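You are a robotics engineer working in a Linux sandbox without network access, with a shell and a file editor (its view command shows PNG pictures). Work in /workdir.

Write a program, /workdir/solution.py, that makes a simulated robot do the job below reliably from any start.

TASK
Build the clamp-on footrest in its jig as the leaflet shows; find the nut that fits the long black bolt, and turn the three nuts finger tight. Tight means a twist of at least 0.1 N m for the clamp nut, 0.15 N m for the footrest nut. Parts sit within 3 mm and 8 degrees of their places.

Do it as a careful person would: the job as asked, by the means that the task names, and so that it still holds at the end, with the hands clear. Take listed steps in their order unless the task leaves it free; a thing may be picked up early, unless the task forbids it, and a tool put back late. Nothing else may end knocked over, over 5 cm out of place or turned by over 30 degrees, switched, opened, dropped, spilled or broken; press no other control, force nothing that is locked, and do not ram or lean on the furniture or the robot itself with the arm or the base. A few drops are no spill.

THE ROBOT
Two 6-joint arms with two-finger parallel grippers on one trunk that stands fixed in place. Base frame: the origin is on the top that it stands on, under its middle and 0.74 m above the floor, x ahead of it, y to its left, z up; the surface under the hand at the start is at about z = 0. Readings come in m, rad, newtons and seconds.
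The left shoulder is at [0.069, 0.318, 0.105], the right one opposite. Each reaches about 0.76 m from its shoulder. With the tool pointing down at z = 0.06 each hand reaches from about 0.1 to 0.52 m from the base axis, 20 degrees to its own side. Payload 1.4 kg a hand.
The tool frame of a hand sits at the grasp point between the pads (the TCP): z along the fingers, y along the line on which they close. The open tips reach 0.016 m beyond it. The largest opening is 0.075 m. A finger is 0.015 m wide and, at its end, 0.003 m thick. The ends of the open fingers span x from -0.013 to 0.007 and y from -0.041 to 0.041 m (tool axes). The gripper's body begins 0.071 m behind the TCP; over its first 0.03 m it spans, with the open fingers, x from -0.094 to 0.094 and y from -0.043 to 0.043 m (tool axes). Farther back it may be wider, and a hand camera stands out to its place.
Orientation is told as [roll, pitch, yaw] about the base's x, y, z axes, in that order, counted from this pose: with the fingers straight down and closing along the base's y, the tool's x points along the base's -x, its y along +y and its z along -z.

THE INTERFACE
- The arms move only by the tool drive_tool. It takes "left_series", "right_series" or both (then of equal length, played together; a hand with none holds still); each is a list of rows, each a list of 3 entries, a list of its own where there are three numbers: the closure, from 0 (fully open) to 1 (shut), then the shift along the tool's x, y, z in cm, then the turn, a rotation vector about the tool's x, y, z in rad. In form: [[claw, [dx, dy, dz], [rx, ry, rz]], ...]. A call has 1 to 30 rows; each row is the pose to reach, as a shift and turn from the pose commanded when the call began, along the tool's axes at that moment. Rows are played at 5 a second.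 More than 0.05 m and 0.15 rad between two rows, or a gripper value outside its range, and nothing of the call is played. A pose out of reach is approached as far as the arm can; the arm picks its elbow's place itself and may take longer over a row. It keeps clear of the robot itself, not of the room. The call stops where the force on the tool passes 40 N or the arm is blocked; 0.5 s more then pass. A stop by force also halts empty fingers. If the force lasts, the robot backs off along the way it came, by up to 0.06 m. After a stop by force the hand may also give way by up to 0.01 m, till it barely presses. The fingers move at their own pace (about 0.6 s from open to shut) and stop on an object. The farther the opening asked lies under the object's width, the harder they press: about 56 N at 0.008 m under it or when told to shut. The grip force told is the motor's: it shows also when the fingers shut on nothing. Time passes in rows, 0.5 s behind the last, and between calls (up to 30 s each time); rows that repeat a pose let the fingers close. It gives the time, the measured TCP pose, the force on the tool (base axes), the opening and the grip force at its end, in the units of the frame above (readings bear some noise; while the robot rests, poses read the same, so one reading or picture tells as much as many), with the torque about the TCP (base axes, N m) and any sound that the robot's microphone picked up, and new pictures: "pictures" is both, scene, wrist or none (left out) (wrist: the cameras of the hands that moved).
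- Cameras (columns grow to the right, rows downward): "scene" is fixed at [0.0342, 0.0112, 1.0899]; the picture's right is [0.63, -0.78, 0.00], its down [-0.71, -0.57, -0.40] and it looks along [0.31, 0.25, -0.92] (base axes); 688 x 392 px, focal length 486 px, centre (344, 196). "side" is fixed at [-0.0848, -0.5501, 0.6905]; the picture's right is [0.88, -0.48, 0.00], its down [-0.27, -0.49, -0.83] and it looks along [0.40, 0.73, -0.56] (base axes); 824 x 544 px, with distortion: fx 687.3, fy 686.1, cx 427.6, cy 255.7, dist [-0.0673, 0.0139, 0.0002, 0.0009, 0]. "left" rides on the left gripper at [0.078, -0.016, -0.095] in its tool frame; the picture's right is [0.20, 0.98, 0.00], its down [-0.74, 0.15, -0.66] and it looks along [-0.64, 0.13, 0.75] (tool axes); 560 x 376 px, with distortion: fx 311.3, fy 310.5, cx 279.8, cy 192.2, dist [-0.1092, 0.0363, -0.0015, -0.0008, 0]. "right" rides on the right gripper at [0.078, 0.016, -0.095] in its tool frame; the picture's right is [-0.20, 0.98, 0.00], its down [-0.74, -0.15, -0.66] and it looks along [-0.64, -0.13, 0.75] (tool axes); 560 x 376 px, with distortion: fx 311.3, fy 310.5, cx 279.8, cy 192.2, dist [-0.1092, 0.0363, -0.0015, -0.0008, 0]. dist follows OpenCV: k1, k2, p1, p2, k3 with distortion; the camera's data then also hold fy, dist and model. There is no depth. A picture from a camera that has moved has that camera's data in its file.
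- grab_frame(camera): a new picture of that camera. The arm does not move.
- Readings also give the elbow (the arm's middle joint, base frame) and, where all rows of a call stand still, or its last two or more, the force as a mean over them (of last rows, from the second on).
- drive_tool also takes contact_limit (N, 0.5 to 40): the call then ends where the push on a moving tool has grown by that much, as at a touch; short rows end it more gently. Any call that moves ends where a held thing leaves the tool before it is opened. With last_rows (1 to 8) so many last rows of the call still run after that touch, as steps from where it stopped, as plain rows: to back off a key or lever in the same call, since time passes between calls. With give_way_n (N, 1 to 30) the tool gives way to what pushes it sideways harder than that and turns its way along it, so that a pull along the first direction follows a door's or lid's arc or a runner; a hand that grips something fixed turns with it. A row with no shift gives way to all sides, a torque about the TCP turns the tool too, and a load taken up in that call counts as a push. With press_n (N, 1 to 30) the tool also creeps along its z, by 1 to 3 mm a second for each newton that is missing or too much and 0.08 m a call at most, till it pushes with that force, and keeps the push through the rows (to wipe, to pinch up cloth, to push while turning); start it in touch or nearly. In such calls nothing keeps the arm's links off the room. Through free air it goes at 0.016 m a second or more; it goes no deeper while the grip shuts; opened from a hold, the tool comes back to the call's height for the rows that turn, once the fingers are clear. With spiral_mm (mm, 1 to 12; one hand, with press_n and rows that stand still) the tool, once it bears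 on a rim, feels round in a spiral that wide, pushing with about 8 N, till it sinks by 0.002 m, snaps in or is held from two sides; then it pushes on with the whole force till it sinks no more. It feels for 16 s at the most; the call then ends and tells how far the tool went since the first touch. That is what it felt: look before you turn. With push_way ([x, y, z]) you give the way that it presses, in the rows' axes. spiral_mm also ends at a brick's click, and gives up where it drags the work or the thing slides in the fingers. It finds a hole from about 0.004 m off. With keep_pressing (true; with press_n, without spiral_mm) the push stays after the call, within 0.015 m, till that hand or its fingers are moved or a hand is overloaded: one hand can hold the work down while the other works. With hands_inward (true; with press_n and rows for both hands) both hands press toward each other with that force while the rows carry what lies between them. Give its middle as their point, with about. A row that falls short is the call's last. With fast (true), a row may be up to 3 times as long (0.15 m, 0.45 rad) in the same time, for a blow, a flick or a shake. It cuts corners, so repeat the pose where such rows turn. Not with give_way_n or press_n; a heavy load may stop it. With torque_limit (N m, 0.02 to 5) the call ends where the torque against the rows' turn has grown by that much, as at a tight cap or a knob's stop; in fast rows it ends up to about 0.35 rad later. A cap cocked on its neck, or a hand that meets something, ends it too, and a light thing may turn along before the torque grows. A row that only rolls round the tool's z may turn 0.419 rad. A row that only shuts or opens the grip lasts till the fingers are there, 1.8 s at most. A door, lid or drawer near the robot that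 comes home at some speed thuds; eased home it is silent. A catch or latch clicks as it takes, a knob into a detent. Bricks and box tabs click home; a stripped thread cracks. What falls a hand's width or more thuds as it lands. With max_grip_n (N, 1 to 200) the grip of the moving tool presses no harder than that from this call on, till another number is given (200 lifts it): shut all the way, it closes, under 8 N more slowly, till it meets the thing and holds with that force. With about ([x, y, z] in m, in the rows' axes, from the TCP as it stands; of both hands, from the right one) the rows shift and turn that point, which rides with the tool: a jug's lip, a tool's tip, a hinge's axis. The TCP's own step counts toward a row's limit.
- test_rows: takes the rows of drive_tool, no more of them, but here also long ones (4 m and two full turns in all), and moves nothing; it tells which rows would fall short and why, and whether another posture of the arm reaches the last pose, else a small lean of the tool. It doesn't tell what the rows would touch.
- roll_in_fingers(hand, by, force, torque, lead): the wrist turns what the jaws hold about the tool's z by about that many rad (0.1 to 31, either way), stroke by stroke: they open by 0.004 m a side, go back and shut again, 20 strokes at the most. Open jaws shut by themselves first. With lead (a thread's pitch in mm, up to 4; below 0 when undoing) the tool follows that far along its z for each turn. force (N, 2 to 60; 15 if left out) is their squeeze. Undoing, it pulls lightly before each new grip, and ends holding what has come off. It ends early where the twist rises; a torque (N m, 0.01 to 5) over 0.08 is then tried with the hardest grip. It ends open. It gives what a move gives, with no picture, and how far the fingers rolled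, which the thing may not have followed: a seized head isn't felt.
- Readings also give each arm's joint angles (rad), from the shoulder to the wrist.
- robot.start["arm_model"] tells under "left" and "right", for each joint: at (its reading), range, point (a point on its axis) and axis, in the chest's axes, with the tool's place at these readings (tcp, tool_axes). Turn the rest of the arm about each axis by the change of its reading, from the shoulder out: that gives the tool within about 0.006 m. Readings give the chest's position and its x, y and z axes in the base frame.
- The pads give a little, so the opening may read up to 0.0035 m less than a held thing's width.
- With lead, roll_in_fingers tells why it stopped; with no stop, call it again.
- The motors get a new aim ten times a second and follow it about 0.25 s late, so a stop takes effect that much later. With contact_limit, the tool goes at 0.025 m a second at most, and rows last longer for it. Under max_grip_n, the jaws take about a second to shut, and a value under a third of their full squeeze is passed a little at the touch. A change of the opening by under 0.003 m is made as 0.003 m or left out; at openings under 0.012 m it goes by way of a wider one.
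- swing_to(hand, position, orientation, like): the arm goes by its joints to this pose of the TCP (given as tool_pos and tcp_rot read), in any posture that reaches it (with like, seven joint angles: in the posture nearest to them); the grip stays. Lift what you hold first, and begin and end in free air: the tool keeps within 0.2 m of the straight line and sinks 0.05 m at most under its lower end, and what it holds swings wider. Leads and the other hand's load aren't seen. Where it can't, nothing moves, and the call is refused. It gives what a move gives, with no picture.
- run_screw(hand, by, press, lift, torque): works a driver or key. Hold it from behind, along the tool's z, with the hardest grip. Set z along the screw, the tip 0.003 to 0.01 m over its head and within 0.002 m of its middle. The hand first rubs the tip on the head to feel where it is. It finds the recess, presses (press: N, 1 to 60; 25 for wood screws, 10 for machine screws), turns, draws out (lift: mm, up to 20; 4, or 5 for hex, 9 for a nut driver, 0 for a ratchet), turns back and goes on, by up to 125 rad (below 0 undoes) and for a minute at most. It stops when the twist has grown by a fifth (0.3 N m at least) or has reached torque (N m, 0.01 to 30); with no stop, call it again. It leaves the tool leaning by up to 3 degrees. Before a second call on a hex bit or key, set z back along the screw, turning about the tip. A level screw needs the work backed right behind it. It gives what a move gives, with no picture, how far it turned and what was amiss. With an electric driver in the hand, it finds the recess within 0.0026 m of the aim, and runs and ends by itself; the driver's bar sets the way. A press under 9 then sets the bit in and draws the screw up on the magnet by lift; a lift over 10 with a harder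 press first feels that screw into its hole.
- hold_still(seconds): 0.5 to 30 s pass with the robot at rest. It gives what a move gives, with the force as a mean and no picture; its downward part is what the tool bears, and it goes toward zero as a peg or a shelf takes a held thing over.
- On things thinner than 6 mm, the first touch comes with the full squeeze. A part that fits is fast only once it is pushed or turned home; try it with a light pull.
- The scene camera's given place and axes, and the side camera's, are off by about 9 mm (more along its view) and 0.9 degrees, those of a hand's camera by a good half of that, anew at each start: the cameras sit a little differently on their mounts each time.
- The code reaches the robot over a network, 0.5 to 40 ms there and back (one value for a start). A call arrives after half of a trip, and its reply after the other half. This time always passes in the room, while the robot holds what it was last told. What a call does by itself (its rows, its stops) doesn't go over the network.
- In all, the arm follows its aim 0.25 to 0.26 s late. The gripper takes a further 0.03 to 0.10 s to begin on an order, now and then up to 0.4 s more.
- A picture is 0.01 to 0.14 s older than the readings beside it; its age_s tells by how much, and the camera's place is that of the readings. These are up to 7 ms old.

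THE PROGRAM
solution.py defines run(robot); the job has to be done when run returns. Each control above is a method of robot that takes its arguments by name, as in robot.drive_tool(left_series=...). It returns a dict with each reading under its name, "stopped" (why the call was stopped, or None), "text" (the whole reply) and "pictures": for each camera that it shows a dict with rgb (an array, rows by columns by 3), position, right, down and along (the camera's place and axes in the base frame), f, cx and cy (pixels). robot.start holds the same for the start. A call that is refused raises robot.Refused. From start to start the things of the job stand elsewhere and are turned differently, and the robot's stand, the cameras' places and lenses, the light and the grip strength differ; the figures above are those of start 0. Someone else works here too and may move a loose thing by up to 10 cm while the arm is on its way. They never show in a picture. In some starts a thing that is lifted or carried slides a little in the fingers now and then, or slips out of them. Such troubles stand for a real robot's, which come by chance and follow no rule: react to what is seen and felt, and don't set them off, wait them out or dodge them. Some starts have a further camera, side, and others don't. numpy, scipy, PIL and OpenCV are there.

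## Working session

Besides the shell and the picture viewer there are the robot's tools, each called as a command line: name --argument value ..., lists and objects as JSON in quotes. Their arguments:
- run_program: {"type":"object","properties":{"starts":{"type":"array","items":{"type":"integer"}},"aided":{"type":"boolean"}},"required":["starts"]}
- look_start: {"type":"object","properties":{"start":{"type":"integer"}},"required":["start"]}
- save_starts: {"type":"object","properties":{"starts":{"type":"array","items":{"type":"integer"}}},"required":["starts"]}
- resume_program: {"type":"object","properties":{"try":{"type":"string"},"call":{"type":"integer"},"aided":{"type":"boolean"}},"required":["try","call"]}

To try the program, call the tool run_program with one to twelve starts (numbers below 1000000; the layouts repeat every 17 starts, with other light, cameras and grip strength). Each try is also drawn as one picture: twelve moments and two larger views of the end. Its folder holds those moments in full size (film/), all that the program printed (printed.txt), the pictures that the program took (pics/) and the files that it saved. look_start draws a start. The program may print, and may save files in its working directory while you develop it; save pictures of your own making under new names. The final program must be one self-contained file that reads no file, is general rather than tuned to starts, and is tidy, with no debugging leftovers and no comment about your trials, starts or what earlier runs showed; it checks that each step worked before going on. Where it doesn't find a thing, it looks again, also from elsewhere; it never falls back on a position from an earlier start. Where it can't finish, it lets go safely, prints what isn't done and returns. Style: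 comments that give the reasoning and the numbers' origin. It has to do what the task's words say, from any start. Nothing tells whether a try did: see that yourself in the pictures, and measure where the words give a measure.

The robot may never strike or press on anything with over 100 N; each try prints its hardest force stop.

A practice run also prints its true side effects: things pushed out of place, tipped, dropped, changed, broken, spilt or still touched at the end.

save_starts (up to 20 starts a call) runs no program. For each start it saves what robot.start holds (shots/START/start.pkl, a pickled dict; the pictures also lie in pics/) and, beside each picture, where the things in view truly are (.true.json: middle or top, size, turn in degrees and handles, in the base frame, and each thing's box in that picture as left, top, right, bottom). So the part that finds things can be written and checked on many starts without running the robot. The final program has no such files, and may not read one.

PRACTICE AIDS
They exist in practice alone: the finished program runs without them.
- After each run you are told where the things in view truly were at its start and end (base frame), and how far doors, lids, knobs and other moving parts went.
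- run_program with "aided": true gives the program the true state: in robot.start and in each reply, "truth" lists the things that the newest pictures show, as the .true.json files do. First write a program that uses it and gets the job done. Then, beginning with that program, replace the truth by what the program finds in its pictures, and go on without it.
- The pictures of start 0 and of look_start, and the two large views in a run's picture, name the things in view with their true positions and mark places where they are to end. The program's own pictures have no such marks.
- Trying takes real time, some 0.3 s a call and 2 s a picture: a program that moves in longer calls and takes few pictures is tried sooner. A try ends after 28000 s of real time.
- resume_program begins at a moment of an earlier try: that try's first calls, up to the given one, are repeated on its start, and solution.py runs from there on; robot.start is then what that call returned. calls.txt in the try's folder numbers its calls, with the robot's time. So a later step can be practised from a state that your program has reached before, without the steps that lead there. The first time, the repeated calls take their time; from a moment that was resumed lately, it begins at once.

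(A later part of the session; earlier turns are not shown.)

```bash
cd /workdir; cat src/h_find.py src/i_grip.py
```

```text
# ---------------------------------------------------------------------------------- finding parts

DARK, GREY, RED, BRASS, PAPER, BARE = range(6)
SILVER_NUTS = ("footrest nut", "oversize nut", "undersize nut")
# For each kind: its colour, and the turn about its z after which it looks the same (0: any).
LOOKS = {"bolt": (DARK, PI / 3), "U-bolt": (GREY, PI), "tube": (RED, PI), "saddle": (GREY, PI),
         "bracket": (DARK, 2 * PI), "rubber": (DARK, 0), "washer": (GREY, 0), "clamp nut": (BRASS, PI / 3),
         "leaflet": (PAPER, 2 * PI), **{kind: (GREY, PI / 3) for kind in SILVER_NUTS}}
BLOCKS = {"bracket": "rest", "washer": "puck"}


def resting(kind, turn=np.eye(4), lift=0):
    """The pose of a part, so turned, with its middle over the origin and its lowest point at this height."""
    x, y, _ = turn[:3, :3] @ SHAPES[kind].centre
    return pose((-x, -y, lift - apply(turn, SHAPES[kind].corners)[:, 2].min())) @ turn


def laid_out(kind):
    """The ways in which a part may be laid out: level, and some of them on a block or half off it."""
    turns = {"bracket": [about("x", s * a) for s in (-1, 1) for a in (0.35, 0.48, 0.6)] + [*about("y", (-0.1, 0.1))],
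             "washer": [about("z", yaw) @ about("x", a) for yaw in np.arange(0, 2 * PI, PI / 4) for a in (0.35, 0.55)]}
    level = [resting(kind, lift=0.003 * (kind == "U-bolt"))]        # that one stands in a holder
    return level + [resting(kind, lift=0.01)] * (kind in BLOCKS) + [resting(kind, turn) for turn in turns.get(kind, [])]


def fallen(kind):
    """The ways in which a part may lie after a fall, with its axis along x: on its side, and upside down."""
    slope, spin = {"bolt": (0.035, PI / 6), "U-bolt": (0, PI / 2), "rubber": (0, 0)}.get(kind, (None, 0))
    if "nut" in kind:       # on its flange's rim and the top of a flat
        side = resting(kind, about("y", PI / 2 + 0.27) @ about("z", PI / 6))
        return [*(about("z", np.arange(0, 2 * PI, PI / 6)) @ side), resting(kind, about("y", PI))]
    return [] if slope is None else [*(about("z", (0, PI)) @ resting(kind, about("y", PI / 2 + slope) @ about("z", spin)))]


def ramp(value, none, full):
    return np.clip((value - none) / (full - none), 0, 1)


def tones(rgb):
    """Logarithms of brightness, of red over blue and of red over green: light only adds to them."""
    log = np.log(cv2.GaussianBlur(rgb, (0, 0), 0.8).astype(np.float32) + 4)
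    return np.dstack([log.mean(2), log[..., 0] - log[..., 2], log[..., 0] - log[..., 1]])


def table_tone(views, jig):
    """The tones of the mat round the jig, in this camera and this light."""
    around = apply(jig, np.vstack([ring(r, 0, n=40) for r in (105, 125)]) * MM)
    pixels = [view.project(around) for view in views]
    return np.median(np.vstack([view.read(tones(view.rgb), at[view.shows(at)]) for view, at in zip(views, pixels)]), 0)


def colours(view):
    """How much each pixel looks like each colour, from 0 to 1.

    Against the table, red over blue is -0.4 on grey, black and white things, -0.95 on the jig and
    +0.15 on brass; brightness is -0.4 to -1.4 on black, -0.3 to 0.4 on steel and 0.6 on paper;
    red over green is +1 on the tube. Brass differs so little that it is told by its contrasts.
    """
    light, warm, red = np.moveaxis(tones(view.rgb) - view.hand.table.astype(np.float32), 2, 0)
    table = (abs(warm) < 0.12) & ~view.blind
    light = light - (np.median(light[table]) if table.mean() > 0.05 else 0)
    neutral = ramp(warm, -0.1, -0.25) * ramp(warm, -0.8, -0.6)
    black = np.maximum(ramp(light, -0.15, -0.45) * ramp(warm, -0.03, -0.18), ramp(light, -0.6, -0.9))
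    busy = np.sqrt(cv2.GaussianBlur((light - cv2.GaussianBlur(light, (0, 0), 3)) ** 2, (0, 0), 1.5))
    return np.dstack([black * ramp(warm, -0.8, -0.6), neutral * ramp(light, -0.8, -0.45), ramp(red, 0.3, 0.55),
                      ramp(busy, 0.03, 0.1) * ramp(warm, -0.15, 0) * ramp(red, 0.15, 0.06),
                      neutral * ramp(light, 0, 0.3),
                      ramp(abs(warm), 0.2, 0.12) * ramp(busy, 0.035, 0.02)]).astype(np.float32)


class Chart:
    """The colours of the space over the table, at a few heights, averaged over some views.

    A point inside a thing has the thing's colour from every side, and a point beside it has not.
    """
    STEP = 2.5 * MM
    LEVELS = np.array([2, 6, 12, 24, 45, 65, 95]) * MM

    def __init__(self, bench, views, centre, half):
        self.views = views
        n = 4 * int(half / self.STEP / 2)
        self.corner = centre[:2] - (n - 1) / 2 * self.STEP
        coarse = (np.arange(n // 4) * 4 + 1.5) * self.STEP
        points = grid(self.LEVELS, self.corner[0] + coarse, self.corner[1] + coarse)[:, [1, 2, 0]]
        total = np.zeros((len(self.LEVELS), n, n, 7), np.float32)
        for view in views:
            robot = bench.robot_in(view)
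            image = np.dstack([colours(view) * ~robot[..., None], np.where(robot, 0.15, 1)])
            image = (image * ~view.blind[..., None]).astype(np.float32)
            local = apply(inv(view.T), points).reshape(len(self.LEVELS), n // 4, n // 4, 3)
            for level, at in zip(total, local):
                pixels = cv2.resize(view.pixels(at).astype(np.float32), (n, n))
                weight = cv2.resize(((at[..., 2] > 0.03) / (0.04 + (at ** 2).sum(2))).astype(np.float32), (n, n))
                for part in (slice(0, 4), slice(4, 7)):
                    level[..., part] += cv2.remap(np.ascontiguousarray(image[..., part]), pixels, None,
                                                  cv2.INTER_LINEAR) * weight[..., None]
        self.shares = total[..., :6] / (total[..., 6:] + 0.5)

    def place(self, cell):
        return np.r_[self.corner + np.multiply(cell, self.STEP), 0]

    def at(self, points, colour, level=0):
        cells = np.round((points[..., :2] - self.corner) / self.STEP).astype(int)
        inside = ((cells >= 0) & (cells < self.shares.shape[1])).all(-1)
        cells = cells.clip(0, self.shares.shape[1] - 1)
        return inside * self.shares[level, cells[..., 0], cells[..., 1], colour]

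    def bare(self):
        """Points of the table, 2 cm apart, with nothing within 3 cm."""
        clear = ndimage.minimum_filter(ndimage.uniform_filter(self.shares[0, ..., BARE], 5), 21, mode="constant") > 0.5
        return self.corner + np.argwhere(clear[::8, ::8]) * 8 * self.STEP

    def peaks(self, kind, rest, yaws, count, known=()):
        """Poses (the rest pose, turned and shifted) at which the kind's colour fills its shape and no more.

        They lie where bare table is near, and outside of the known things.
        """
        shape, colour = SHAPES[kind], LOOKS[kind][0]
        margin = 0.02 if kind == "leaflet" else 0.007
        reach = int((norm(apply(rest, shape.corners)[:, :2], axis=1).max() + margin) / self.STEP) + 1
        steps = np.arange(-reach, reach + 1) * self.STEP
        points = grid(self.LEVELS, steps, steps)[:, [1, 2, 0]]
        distance = shape.distance(apply(inv(rest), points), 2 * margin).reshape(-1, len(steps), len(steps))
        inside = distance < 0.5 * MM
        beside = (distance > 0.35 * margin) & (distance < margin)
        if kind == "leaflet":       # only its front counts; behind it is the wall
            front = (points[:, 0] < 0.05).reshape(distance.shape) & (self.LEVELS < 0.03)[:, None, None]
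            inside, beside = inside & front, beside & front
        beside &= inside.any((1, 2), keepdims=True)
        kernels = (inside / inside.sum() - beside / beside.sum()).astype(np.float32)
        scores = []
        for yaw in yaws:
            turn = cv2.getRotationMatrix2D((reach, reach), np.degrees(yaw), 1)
            scores.append(sum(cv2.filter2D(np.ascontiguousarray(level[..., colour]), -1,
                                           cv2.warpAffine(kernel, turn, kernel.shape), borderType=cv2.BORDER_CONSTANT)
                              for level, kernel in zip(self.shares, kernels) if kernel.any()))
        score, turn = np.max(scores, 0), np.argmax(scores, 0)
        score *= ndimage.uniform_filter(self.shares[0, ..., BARE], 33) > 0.12
        cells = np.argwhere((score == ndimage.maximum_filter(score, 61 if kind == "leaflet" else 9)) & (score > 0.1))
        found = []
        for cell in sorted(map(tuple, cells), key=lambda cell: -score[cell]):
            thing = Thing(kind, pose(self.place(cell)) @ about("z", yaws[turn[cell]]) @ rest)
            thing.rest, thing.score = rest, score[cell]
            foot = thing.centre[None] * (1, 1, 0) + (0, 0, 0.003)
            if all(other.shape.distance(apply(inv(other.T), foot), 0.01) > 0.002 for other in known):
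                found.append(thing)
            if len(found) == count:
                break
        return found

    def best_views(self, thing, count):
        """The nearest views that show most of the thing."""
        def merit(view):
            local = apply(inv(view.T) @ thing.T, thing.shape.points[::5])
            share = (view.shows(view.pixels(local)) & (local[:, 2] > 0.03)).mean()
            return (share > 0.6) * share ** 2 / norm(local.mean(0))
        return sorted(filter(merit, self.views), key=merit)[::-1][:count]


def freedom(thing):
    """The doubt in a loose thing's pose. Only one that leans on a block may have any height and tilt."""
    aslant = 0.05 < tilt_of(thing.rest) < 1
    return np.array([2 * MM, 2 * MM, 2 * MM * aslant, 0.1 * aslant, 0.1 * aslant, 0.1])


def refine(kind, place, rests, views, others=()):
    """The thing of this kind that fits best near a place, lying in one of these ways."""
    trials, span = [], 6 * MM + 0.09 * SHAPES[kind].radius
    for rest in rests:
        period = LOOKS[kind][1] if abs(rest[2, 2]) > 0.99 else 0 if SHAPES[kind].radius < 0.02 else PI
        yaws = np.arange(0, PI / 3, PI / 12) if 0 < period < 2 else np.arange(-0.1, 0.11, 0.05) if period else [0]
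        thing = Thing(kind, place @ rest)
        turns = inv(rest) @ about("z", np.r_[yaws, np.add(yaws, PI)] if kind == "bracket" else yaws) @ rest
        thing.T, thing.score = scan(thing, views, square(span, 1 * MM), turns, others)
        thing.rests, thing.rest = rests, rest
        trials.append(thing)
    trials = sorted(trials, key=lambda thing: -thing.score)[:3]
    for thing in trials:
        if thing.score > 0.12:
            thing.T = locate(thing, views, freedom(thing), (3, 3, 2, 2), others)
        # The views disagree by a millimetre or two, which is as much as the nuts differ; so each gets its own shift.
        thing.score = np.mean([scan(thing, [view], square(2.5 * MM, 0.5 * MM), others=others)[1] for view in views] or 0)
    return max(trials, key=lambda thing: thing.score - 0.03 * (tilt_of(thing.rest) > 0.05))


def candidates(chart, kind, known, may_have_fallen=False):
    """The things of this kind that the chart and its pictures suggest."""
    groups = [laid_out(kind)]
    if may_have_fallen and "nut" in kind:       # these make the same blot however they lie
        groups[0] += fallen(kind)
    elif may_have_fallen and fallen(kind):
        groups.append(fallen(kind))
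    found = []
    for rests in groups:
        yaws = [0] if LOOKS[kind][1] < 2 and tilt_of(rests[0]) < 1 else np.arange(0, PI, PI / 16)
        for blot in chart.peaks(kind, rests[0], yaws, 10, known):
            views = chart.best_views(blot, 4)
            found.append(refine(kind, blot.place, rests, views))
            found[-1].score = (found[-1].score + 0.5 * blot.score) * min(len(views) / 3, 1)
    return found


def find(chart, kinds, known):
    """The likeliest thing of each of these kinds, as far as there is one. Each place goes to what fits it best."""
    found, wanted = [], list(kinds)
    for thing in sorted((thing for kind in sorted(set(kinds)) for thing in candidates(chart, kind, known)),
                        key=lambda thing: -thing.score):
        if thing.kind in wanted and not any(overlap(thing, other) for other in found):
            wanted.remove(thing.kind)
            found.append(thing)
    return found


def overlap(a, b):
    return any(p.shape.distance(apply(inv(p.T) @ q.T, q.shape.points[::7]), 0.01).min() < -1 * MM
               for p, q in ((a, b), (b, a))) or norm((a.centre - b.centre)[:2]) < 0.008


# ---------------------------------------------------------------------------------- grips

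# For each kind: the grips' places along its x, turns about its z (at 0 the fingers close along its y)
# and widths; the heights of the fingertips over its origin; and how much of the pads lies on it.
GRIPS = {
    "bolt": ([(0, yaw, 12) for yaw in (0, 15, 30, 45)], (45, 60, 75, 88), 12),
    "U-bolt": ([(0, 90, 46)], (36, 44), 12),
    "tube": ([(x, 0, 28) for x in (-28, -22, 22, 28)], (-6,), 11),
    "saddle": ([(-19, 0, 22.2), (19, 0, 22.2), (0, 0, 22.2), (0, 90, 58.2)], (3, 6), 10),
    "bracket": ([(x, yaw, 30) for x in range(-44, 29, 9) for yaw in (0, 180)], (-3, 0.5), 6),
    "rubber": ([(0, 0, 34)], (20, 32, 45, 56), 12),
    "washer": ([(0, 0, 32)], (0.3,), 3),
    "clamp nut": ([(0, 0, 12.9)], (5.5,), 6),
    "footrest nut": ([(0, 0, 19)], (6,), 8),
}
PAD = np.array([(x, 0, z) for z in np.arange(-10, 14.51, 0.25) for x in np.arange(-30, 6.31, 0.35)]) * MM
PAD = PAD[FINGER.distance(PAD, 0.01) < 1e-6]
SQUEEZE = {"rubber": 14}        # in newtons, where it is not to be the hardest
GAP = 5 * MM            # between each open finger and the part


def leaning_grips(places, band):
    """The tool's poses, the widths and the costs of grips at some places, each with its width and cost.

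    A place is a pose between the fingertips, and the pads hold on for a band above it. A grip may
    lean about the line on which the fingers close: the wrist cannot hold the tool upright high
    over the table, and the gripper has to keep clear of the long bolt.
    """
    found = []
    for pitch in np.arange(-1.2, 1.21, 0.1):
        leaning = about("y", pitch) @ DOWN
        pad = apply(leaning, PAD)
        lowest = pad[:, 2].min()
        middle = pad[pad[:, 2] < lowest + band, 0].mean()
        found += [(place @ pose((-middle, 0, -lowest)) @ leaning, width, cost + (pitch + 0.1) ** 2)
                  for place, width, cost in places]
    return [np.array(column) for column in zip(*found)]


@functools.cache
def grips(kind):
    """All grips on a kind, in its own frame. Far from its middle, a part's weight twists it in the fingers."""
    places, heights, band = GRIPS[kind]
    return leaning_grips([(pose((x * MM, 0, height * MM)) @ about("z", np.radians(yaw)), width * MM,
                           (x / 80) ** 2 + 0.3 * (0 < height < 1))
                          for (x, yaw, width), height in itertools.product(places, heights)], band * MM)


def rough_grips(thing):
    """Grips that only serve to put a part elsewhere, however it lies; in its own frame.

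    The fingers close level and low. They may start from beside the part, and draw it away from what is near.
    """
    back, places = inv(thing.T) @ thing.place, []
    points = apply(inv(back), thing.shape.points)
    is_round = LOOKS[thing.kind][1] < 2 and abs(thing.T[2, 2]) > 0.99
    for x in [0] if is_round else np.linspace(-0.3, 0.3, 5) * np.ptp(points[:, 0]):
        y, z = points[abs(points[:, 0] - x) < 6 * MM, 1:].T
        middle = (y.min() + y.max()) / 2
        height = z[abs(y - middle) > np.ptp(y) / 2 - 0.3 * MM].min()
        T = back @ pose((x, middle, max(height - 6 * MM, 0.7 * MM)))
        places += [(T @ about("z", yaw), np.ptp(y), (x / 0.08) ** 2) for yaw in np.arange(0, 6.2, PI / 12 if is_round else PI)]
    T, widths, costs = leaning_grips(places, 8 * MM)
    body = thing.shape.distance(apply(T, BODY_BALLS[:, :3]).reshape(-1, 3), 0.04).reshape(len(T), -1)
    keep = (body - BODY_BALLS[:, 3]).min(1) > 2 * MM
    aside = np.outer((0, -0.5, 0.5, -1, 1), (OPEN - widths[keep]) / 2 - GAP)
    return ((T[keep] @ pose(np.multiply.outer(aside, (0, 1, 0)))).reshape(-1, 4, 4),
            (widths[keep] + 2 * abs(aside)).ravel(), (costs[keep] + 25 * abs(aside)).ravel())


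def twins(kind):
    """The turns about its z that leave a part as it is."""
    return about("z", np.arange(0, 2 * PI - 0.01, LOOKS[kind][1] or PI / 12))


def raised(poses, heights):
    """For each pose, the way straight up from it."""
    return up(heights) @ poses[:, None]


def plan_grip(bench, hand, choices, ends, spurned=()):
    """The best of these grips for a part that has to go along one of the ways given for each end of its trip.

    Each end is a stack of ways, and each way a stack of the part's poses, from where it rests.
    spurned lists poses of the tool that have failed. Returns the cost, the grip's pose and width,
    and which way to take at each end; or None.
    """
    T, widths, costs = choices
    paths, rough = [], []
    for ways in ends:
        tools = ways[:, None] @ T[:, None]
        paths.append(hand.solve(tools))
        room = hand.arm.room(paths[-1]).min(2)
        rough.append(np.where(room > 0.03, 2 * ramp(room, 0.25, 0) ** 2, np.inf))
        rough[-1][room > 0.03] += ramp(hand.own_gap(paths[-1][room > 0.03]).min(1), 0.018, 0) ** 2
        for failed in spurned:
            off = inv(failed) @ tools[:, :, 0]
            rough[-1] += 2 * np.exp(-(norm(off[..., :3, 3], axis=-1) / 0.012) ** 2 - (3 - np.trace(off[..., :3, :3], 0, -2, -1)) / 0.15)
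    bounds = costs + sum(cost.min(0) for cost in rough)
    best = None
    for j in np.argsort(bounds):
        if bounds[j] >= (best[0] - 0.05 if best else np.inf):
            break
        total, chosen = costs[j], []
        for q, cost in zip(paths, rough):
            ways = np.flatnonzero(np.isfinite(cost[:, j]))
            gap = bench.clearance(hand, q[ways, j].reshape(-1, 6), widths[j] + 2 * GAP).reshape(len(ways), -1)
            # Where the part rests, the fingertips are meant to be close to what it rests on.
            least = gap[:, 1:].min(1)
            cost = np.where((gap[:, 0] > 0) & (least > 1.5 * MM), cost[ways, j] + 3 * ramp(least, 4.5 * MM, 0) ** 2, np.inf)
            limit = best[0] if best else np.inf
            k = next((k for k in np.argsort(cost) if total + cost[k] < limit and hand.allowed(q[ways[k], j])), None)
            if k is None:
                break
            total += cost[k]
            chosen.append(ways[k])
        else:
            best = total, T[j], widths[j], chosen
    return best
```

```bash
cd /workdir; cat src/j_work.py
```

```text
# ---------------------------------------------------------------------------------- handling parts

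RIVALS = ("washer", *SILVER_NUTS)       # round and grey: these are told apart by comparing them
LEAST_SCORE = 0.33                      # parts score 0.4 to 0.9 from near, and clutter up to 0.3
LIFT = np.array([0, 5, 20, 35]) * MM    # the way up from the table that has to be free


class Workshop:
    """The two hands, what they know of the table, and how they find, take and put down parts."""

    def __init__(self, robot):
        self.robot = robot
        self.hands = [Hand(robot, side) for side in ("left", "right")]
        self.hand, self.helper = self.hands     # one builds; the other watches, and hands over what is out of reach
        self.bench = Bench(self.hands)
        self.jig = None
        self.seated = []        # the parts in the jig
        self.spurned = []       # poses of the tool at which a grasp has failed
        self.missing = []       # things that are gone, where they last were
        self.ghosts = []        # things that were thought to be there, but did not show from near
        self.home = None        # the pose from which the held part was taken, if it stood level there
        self.bare = None        # points of the table with nothing near

    def park(self, hand):
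        """Fold the arm up over its base, turned to its own side."""
        self.bench.travel(hand, np.array([0.5 if hand.side == "left" else -0.5, -0.3, 1.75, 1.2, PI / 2, 0]), opening=OPEN)

    def set_up(self):
        """Find the jig, calibrate both hands on it, and look over the table."""
        bench, hand, helper = self.bench, self.hand, self.helper
        self.park(helper)
        guess = jig_guesses([View(self.robot.grab_frame(camera="scene")["pictures"]["scene"])])[0]
        views = jig_views(bench, hand, guess, 10)
        T, _ = calibrate(hand, views, guess, False)
        self.jig = Thing("jig", T, JIG)
        bench.things = [self.jig]
        hand.table = table_tone(views, T)
        views += survey(bench, hand, hand.arm.base, 0.15, views)
        bench.things += [thing for thing in find(Chart(bench, views, hand.arm.base, 0.17), ["bolt"], self.known())
                         if thing.score > 0.5]
        note("near bolt", [(mm(t.centre), t.score) for t in bench.things[1:]])
        bench.lean = np.inf
        views += survey(bench, hand, T[:3, 3], 0.42, views)
        chart = Chart(bench, views, T[:3, 3], 0.45)
        leaflets = [thing for thing in chart.peaks("leaflet", np.eye(4), np.arange(-0.24, 0.25, 0.03), 6)
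                    if thing.T[0, 3] > 0.33 and thing.score > 0.3]
        bench.leaflets, bench.things = leaflets or bench.leaflets, [self.jig]
        bench.things += find(chart, [*GRIPS, "clamp nut", "oversize nut", "undersize nut"], self.known())
        self.bare = chart.bare()
        self.park(hand)
        views = jig_views(bench, helper, T, 10)
        note("right", len(views), calibrate(helper, views, T, True)[1])
        helper.table = table_tone(views, T)
        self.park(helper)

    def known(self):
        return self.bench.fixed + self.bench.leaflets + self.bench.things

    def loose(self, kind):
        return [thing for thing in self.bench.things if thing.kind == kind and thing not in self.seated]

    def near(self, point, radius=0.1):
        return [thing for thing in self.bench.things if norm((thing.centre - point)[:2]) < radius + thing.shape.radius]

    def close_views(self, hand, point, count):
        return views_from(self.bench, hand, self.bench.postures_to_see(hand, point, count))

    def seek(self, kind):
        """A loose thing of this kind, seen from near. If none is known, look round where it was, wider and wider."""
        hand, bench = self.hand, self.bench
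        rivals = [thing for other in RIVALS for thing in self.loose(other) if not thing.sure] * (kind in RIVALS)
        for suspect in dict.fromkeys(self.loose(kind) + rivals):
            thing = self.inspect(hand, suspect)
            if thing and thing.kind == kind:
                return thing
            if not thing:
                self.missing.append(suspect)
        gone, views = next((thing for thing in self.missing[::-1] if thing.kind == kind), self.jig), []
        for centre, radius in ((gone.place[:3, 3], 0.14), (gone.place[:3, 3], 0.28), (self.jig.T[:3, 3], 0.5)):
            views += self.close_views(hand, centre, 2)
            views += survey(bench, hand, centre, radius, views)
            # What has only been seen from afar may have been mistaken, and be what is sought.
            known = [thing for thing in self.known() if thing.sure or thing.rests is None or radius < 0.2]
            suspects = candidates(Chart(bench, views, centre, radius + 0.04), kind, known, True)
            for thing in suspects:
                thing.score -= 0.3 * sum(ghost.kind == kind and overlap(ghost, thing) for ghost in self.ghosts)
            suspects = sorted(suspects, key=lambda thing: -thing.score)[:3]
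            note("seek", kind, radius, len(views), [(mm(t.centre), round(float(t.score), 2)) for t in suspects])
            for suspect in suspects:
                thing = suspect.score > 0.35 and self.inspect(hand, suspect)
                if thing and thing.kind == kind:
                    self.missing = [other for other in self.missing if other is not gone]
                    return thing
        raise Trouble(f"no {kind} is to be seen")

    def inspect(self, hand, suspect):
        """Look at a loose thing from near. Returns what is there, with its pose measured, or None."""
        bench = self.bench
        views = self.close_views(hand, suspect.centre, 3)
        if not views:
            views = survey(bench, hand, suspect.centre, 0.04, [])
        if suspect in bench.things:
            bench.things.remove(suspect)
        others = [other for other in self.near(suspect.centre) if other.rests is None or not overlap(other, suspect)]
        trials = [refine(kind, suspect.place, suspect.rests if kind == suspect.kind else
                         laid_out(kind) + fallen(kind) * int(tilt_of(suspect.rest) > 1), views, others)
                  for kind in (RIVALS if suspect.kind in RIVALS else [suspect.kind])]
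        thing = max(trials, key=lambda trial: trial.score)
        note("inspect", suspect.kind, len(views), np.round([t.score for t in trials], 2), thing.kind, mm(thing.T[:3, 3]), tilt_of(thing.T).round(2))
        if thing.score < LEAST_SCORE:
            self.ghosts.append(suspect)
            return None
        (thing.T,), _ = measure(views, [thing], [freedom(thing)], pivots=[pose(thing.centre)])
        thing.sure = True
        bench.things = [thing] + [other for other in bench.things if other.rests is None or not overlap(other, thing)]
        if thing.kind in BLOCKS and thing.T[2, 3] > 0.002 and not self.loose(BLOCKS[thing.kind]):
            block = Thing(BLOCKS[thing.kind], pose(thing.centre * (1, 1, 0)) @ about("z", yaw_of(self.jig.T) + PI / 2))
            block.T, score = scan(block, views, square(thing.shape.radius + block.shape.radius, 1 * MM),
                                  others=[thing, *others])
            note(block.kind, round(score, 2), mm((inv(self.jig.T) @ block.T)[:2, 3]))
            if score > 0.25:
                bench.things.append(block)
        return thing

    @staticmethod
    def holds(thing):
        """The ways to take hold of a thing, the better first: the poses that it may be taken to have, and grips."""
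        if tilt_of(thing.T) < 1:
            yield thing.T @ twins(thing.kind), grips(thing.kind)
        yield thing.T[None], rough_grips(thing)

    def take(self, hand, thing, T, grip, width):
        """Take a thing, which is at the pose T (its own or a twin of that), and lift it."""
        bench, opening = self.bench, width + 2 * GAP
        width -= 2 * abs(apply(inv(grip), thing.shape.centre[None])[0, 1])
        top = apply(T, thing.shape.corners)[:, 2].max() - (T @ grip)[2, 3] + TIP
        over = hand.solve(up(np.linspace(top + 0.018, 0.02, 8)) @ T @ grip)
        good = (hand.arm.room(over) > 0.03) & (bench.clearance(hand, over, opening) > 0.003)
        hand.grip(opening)
        bench.travel(hand, over[good.argmax() if good.any() else -1])
        # From here the camera shows how the fingers stand to it, whatever the arm's errors are.
        view, part = hand.look_close(), Thing(thing.kind, T)
        others = [other for other in self.near(thing.centre) if other is not thing]
        part.T, score = scan(part, [view], square(5 * MM, 0.5 * MM), others=others)
        note(" over", round(score, 2), mm((part.T - T)[:3, 3]))
        self.robot.note("over", view=view.T, part=(part.kind, part.T), T=T, tool=hand.tool, mount=hand.mount(), width=hand.width)
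        if score < 0.6 * thing.score:
            raise Trouble(f"the {thing.kind} has moved")
        part.T = locate(part, [view], [1 * MM, 1 * MM, 0, 0, 0, 0.03], (2, 2), others)
        grasp = part.T @ grip
        try:
            hand.glide(up(0.008) @ grasp)
            hand.settle(up(0.008) @ grasp, 1 * MM, tries=2)
            hand.glide(grasp, 2 * MM)
            if thing.kind == "washer":      # it is thinner than the arm's error, so the fingers feel for the table
                hand.glide(up(-3 * MM) @ grasp, 1.5 * MM, free=False)
            else:
                hand.settle(grasp, 0.8 * MM, tries=3, free=False)
            note(" at", mm((hand.tool - grasp)[:3, 3]))
            if hand.tool[2, 3] > grasp[2, 3] + 5 * MM:
                raise Trouble(f"something is in the fingers' way at the {thing.kind}")
            self.shut(hand, thing.kind, width)
            if not 0.6 * width - 1 * MM < hand.width < width + 2.5 * MM:
                raise Trouble(f"the fingers missed the {thing.kind} {hand.width}")
        except Trouble:
            self.spurned.append(grasp)
            self.let_go(hand, opening)
            raise
        bench.things.remove(thing)
        hand.held, hand.held_width = Thing(thing.kind, inv(hand.tool) @ part.T), hand.width
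        self.home = part.T if tilt_of(part.T) < 0.01 else None
        hand.held.T[1, 3] -= hand.held.centre[1]         # closing has drawn it to the middle
        if thing.kind == "rubber":      # its grooves, 9 mm apart, show from so near
            hand.held.shape = rubber_shape(hand.width / MM, range(9, 64, 9))
        hand.rise(LIFT[-1])
        self.look_at_held(hand)

    @staticmethod
    def shut(hand, kind, width):
        """Shut the fingers on a part. Where they meet a nut's flange, they try again a little higher."""
        hand.grip(0, SQUEEZE.get(kind, 200))
        for _ in range(2):
            if "nut" in kind and width + 2 * MM < hand.width < width + 8 * MM:
                note("  flange", hand.width)
                hand.grip(width + 2 * GAP)
                hand.glide(up(2 * MM) @ hand.tool, free=False)
                hand.grip(0)

    @staticmethod
    def still_held(hand):
        if hand.width < hand.held_width - 3 * MM:
            raise Trouble(f"the {hand.held.kind} has slipped out")

    def look_at_held(self, hand):
        """See whether the held part has slid down. More than that cannot be told from one picture."""
        self.still_held(hand)
        part, views = Thing(hand.held.kind, hand.tool @ hand.held.T, hand.held.shape), [hand.look_close()]
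        near = scan(part, views, square(1 * MM, 0.5 * MM, np.arange(-4, 4.1, 0.5) * MM))
        far = scan(part, views, square(1 * MM, 0.5 * MM, np.arange(-30, -4, 0.5) * MM))
        note(" held %.2f %.2f" % (near[1], far[1]), mm((near[0] - part.T)[2, 3]), mm((far[0] - part.T)[2, 3]))
        if far[1] > near[1] + 0.05:
            hand.held.T = inv(hand.tool) @ far[0]

    def let_go(self, hand, opening, height=0.035):
        hand.grip(opening)
        hand.held = None
        hand.rise(height)

    def put_downs(self, hand, kind, seat):
        """Stacks of poses in which a part may be put on the bare table, with how it then rests; the handiest first.

        Best is a turn to the building arm like that in its seat, so that one grip serves for both. Where
        the fingertips reach below the part, it has to be let go a little over the table.
        """
        spots, chosen = np.c_[self.bare, np.full(len(self.bare), 0.005)], []
        room = SHAPES[kind].radius + 0.025
        for thing in self.known():
            spots = spots[thing.shape.distance(apply(inv(thing.T), spots), room + 0.01) > room]
        cost = sum((norm(spots[:, :2] - other.arm.base, axis=1) - 0.28) ** 2 for other in (hand, self.hand))
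        cost += 0.1 * norm(spots - self.jig.T[:3, 3], axis=1) ** 2
        for _ in range(min(len(spots), 8)):
            chosen.append(spots[cost.argmin()] * (1, 1, 0))
            cost[norm(spots - chosen[-1], axis=1) < 0.05] += 1
        rests = [resting(kind)] + fallen(kind)[:1] * ("nut" in kind)        # an upturned nut is righted in two steps
        for rest, drop, spread, spot in itertools.product(rests, (0, 4, 8, 14), (0.45, PI), chosen):
            round_arm = [np.arctan2(*(point[:2] - self.hand.arm.base)[::-1]) for point in (spot, seat[:3, 3])]
            yaws = np.arange(0, 2 * PI, PI / 12)
            yaws = yaws[abs(wrap(yaws, LOOKS[kind][1] or PI / 12)) <= spread] + yaw_of(seat) + round_arm[0] - round_arm[1]
            yield pose(spot + (0, 0, drop * MM)) @ about("z", yaws) @ rest, rest

    def put_aside(self, hand, seat):
        """Put the held part down: back where it was, or else wherever that can be done."""
        kind = hand.held.kind
        home = [] if self.home is None else [(self.home[None], resting(kind))]
        for poses, rest in itertools.chain(home, self.put_downs(hand, kind, seat)):
            plan = plan_grip(self.bench, hand, (inv(hand.held.T)[None], [hand.width], np.zeros(1)),
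                             [raised(poses, LIFT + 2 * MM)])
            if plan:
                break
        else:
            raise Trouble(f"there is no place to put the {kind} down")
        T = poses[plan[3][0]]
        note("put down", kind, mm(T[:3, 3]), tilt_of(T).round(2))
        self.bench.travel(hand, hand.solve(up(0.025) @ T @ inv(hand.held.T)))
        self.look_at_held(hand)
        hand.glide(up(0.006) @ T @ inv(hand.held.T), free=False)
        hand.glide(up(-0.001) @ T @ inv(hand.held.T), 2 * MM, free=False)
        thing = Thing(kind, pose((hand.tool @ hand.held.T - T)[:3, 3] * (1, 1, 0)) @ T)
        thing.rest, thing.rests = rest, laid_out(kind) + fallen(kind) * ("nut" in kind)
        self.let_go(hand, hand.width + 2 * GAP, apply(T, thing.shape.corners)[:, 2].max() - hand.tool[2, 3] + 0.035)
        self.bench.things.insert(0, thing)

    def bring(self, hand, thing, seat):
        """Put a thing that cannot be taken straight to its seat where it can. Returns whether this hand could."""
        for here, choices in self.holds(thing):
            start = raised(here, LIFT)
            if plan_grip(self.bench, hand, choices, [start], self.spurned):
                for poses, _ in self.put_downs(hand, thing.kind, seat):
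                    plan = plan_grip(self.bench, hand, choices, [start, raised(poses, LIFT)], self.spurned)
                    if plan:
                        _, grip, width, (i, _) = plan
                        note("bring", hand.side, thing.kind, "%.2f" % plan[0], "lean %.2f" % tilt_of(here[i] @ grip @ DOWN))
                        self.take(hand, thing, here[i], grip, width)
                        self.home = None
                        self.put_aside(hand, seat)
                        return True
        return False

    def fetch(self, kind, ways):
        """Take a part so that it can go along one of these ways, which is returned; regrip it first if need be."""
        hand, helper = self.hand, self.helper
        for regrips in range(4):
            thing, plan = self.seek(kind), None
            here, choices = next(self.holds(thing))
            if tilt_of(thing.T) < 1 or kind == "U-bolt":    # what has fallen over is stood up first, if it can stand
                plan = plan_grip(self.bench, hand, choices, [raised(here, LIFT), ways], self.spurned)
            good = plan and (plan[0] < 2.5 or regrips or kind == "U-bolt")
            if not good and self.bring(hand, thing, ways[0, 0]):
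                continue
            if plan:
                cost, grip, width, (i, k) = plan
                note(kind, "plan %.2f pitch %.1f" % (cost, -np.arctan2(-grip[2, 0], -grip[2, 2])), mm(grip[:3, 3]))
                self.take(hand, thing, here[i], grip, width)
                return ways[k]
            self.park(hand)
            thing = self.inspect(helper, thing)
            if not thing or not self.bring(helper, thing, ways[0, 0]):
                break
            self.park(helper)
        raise Trouble(f"the {kind} is out of reach")
```

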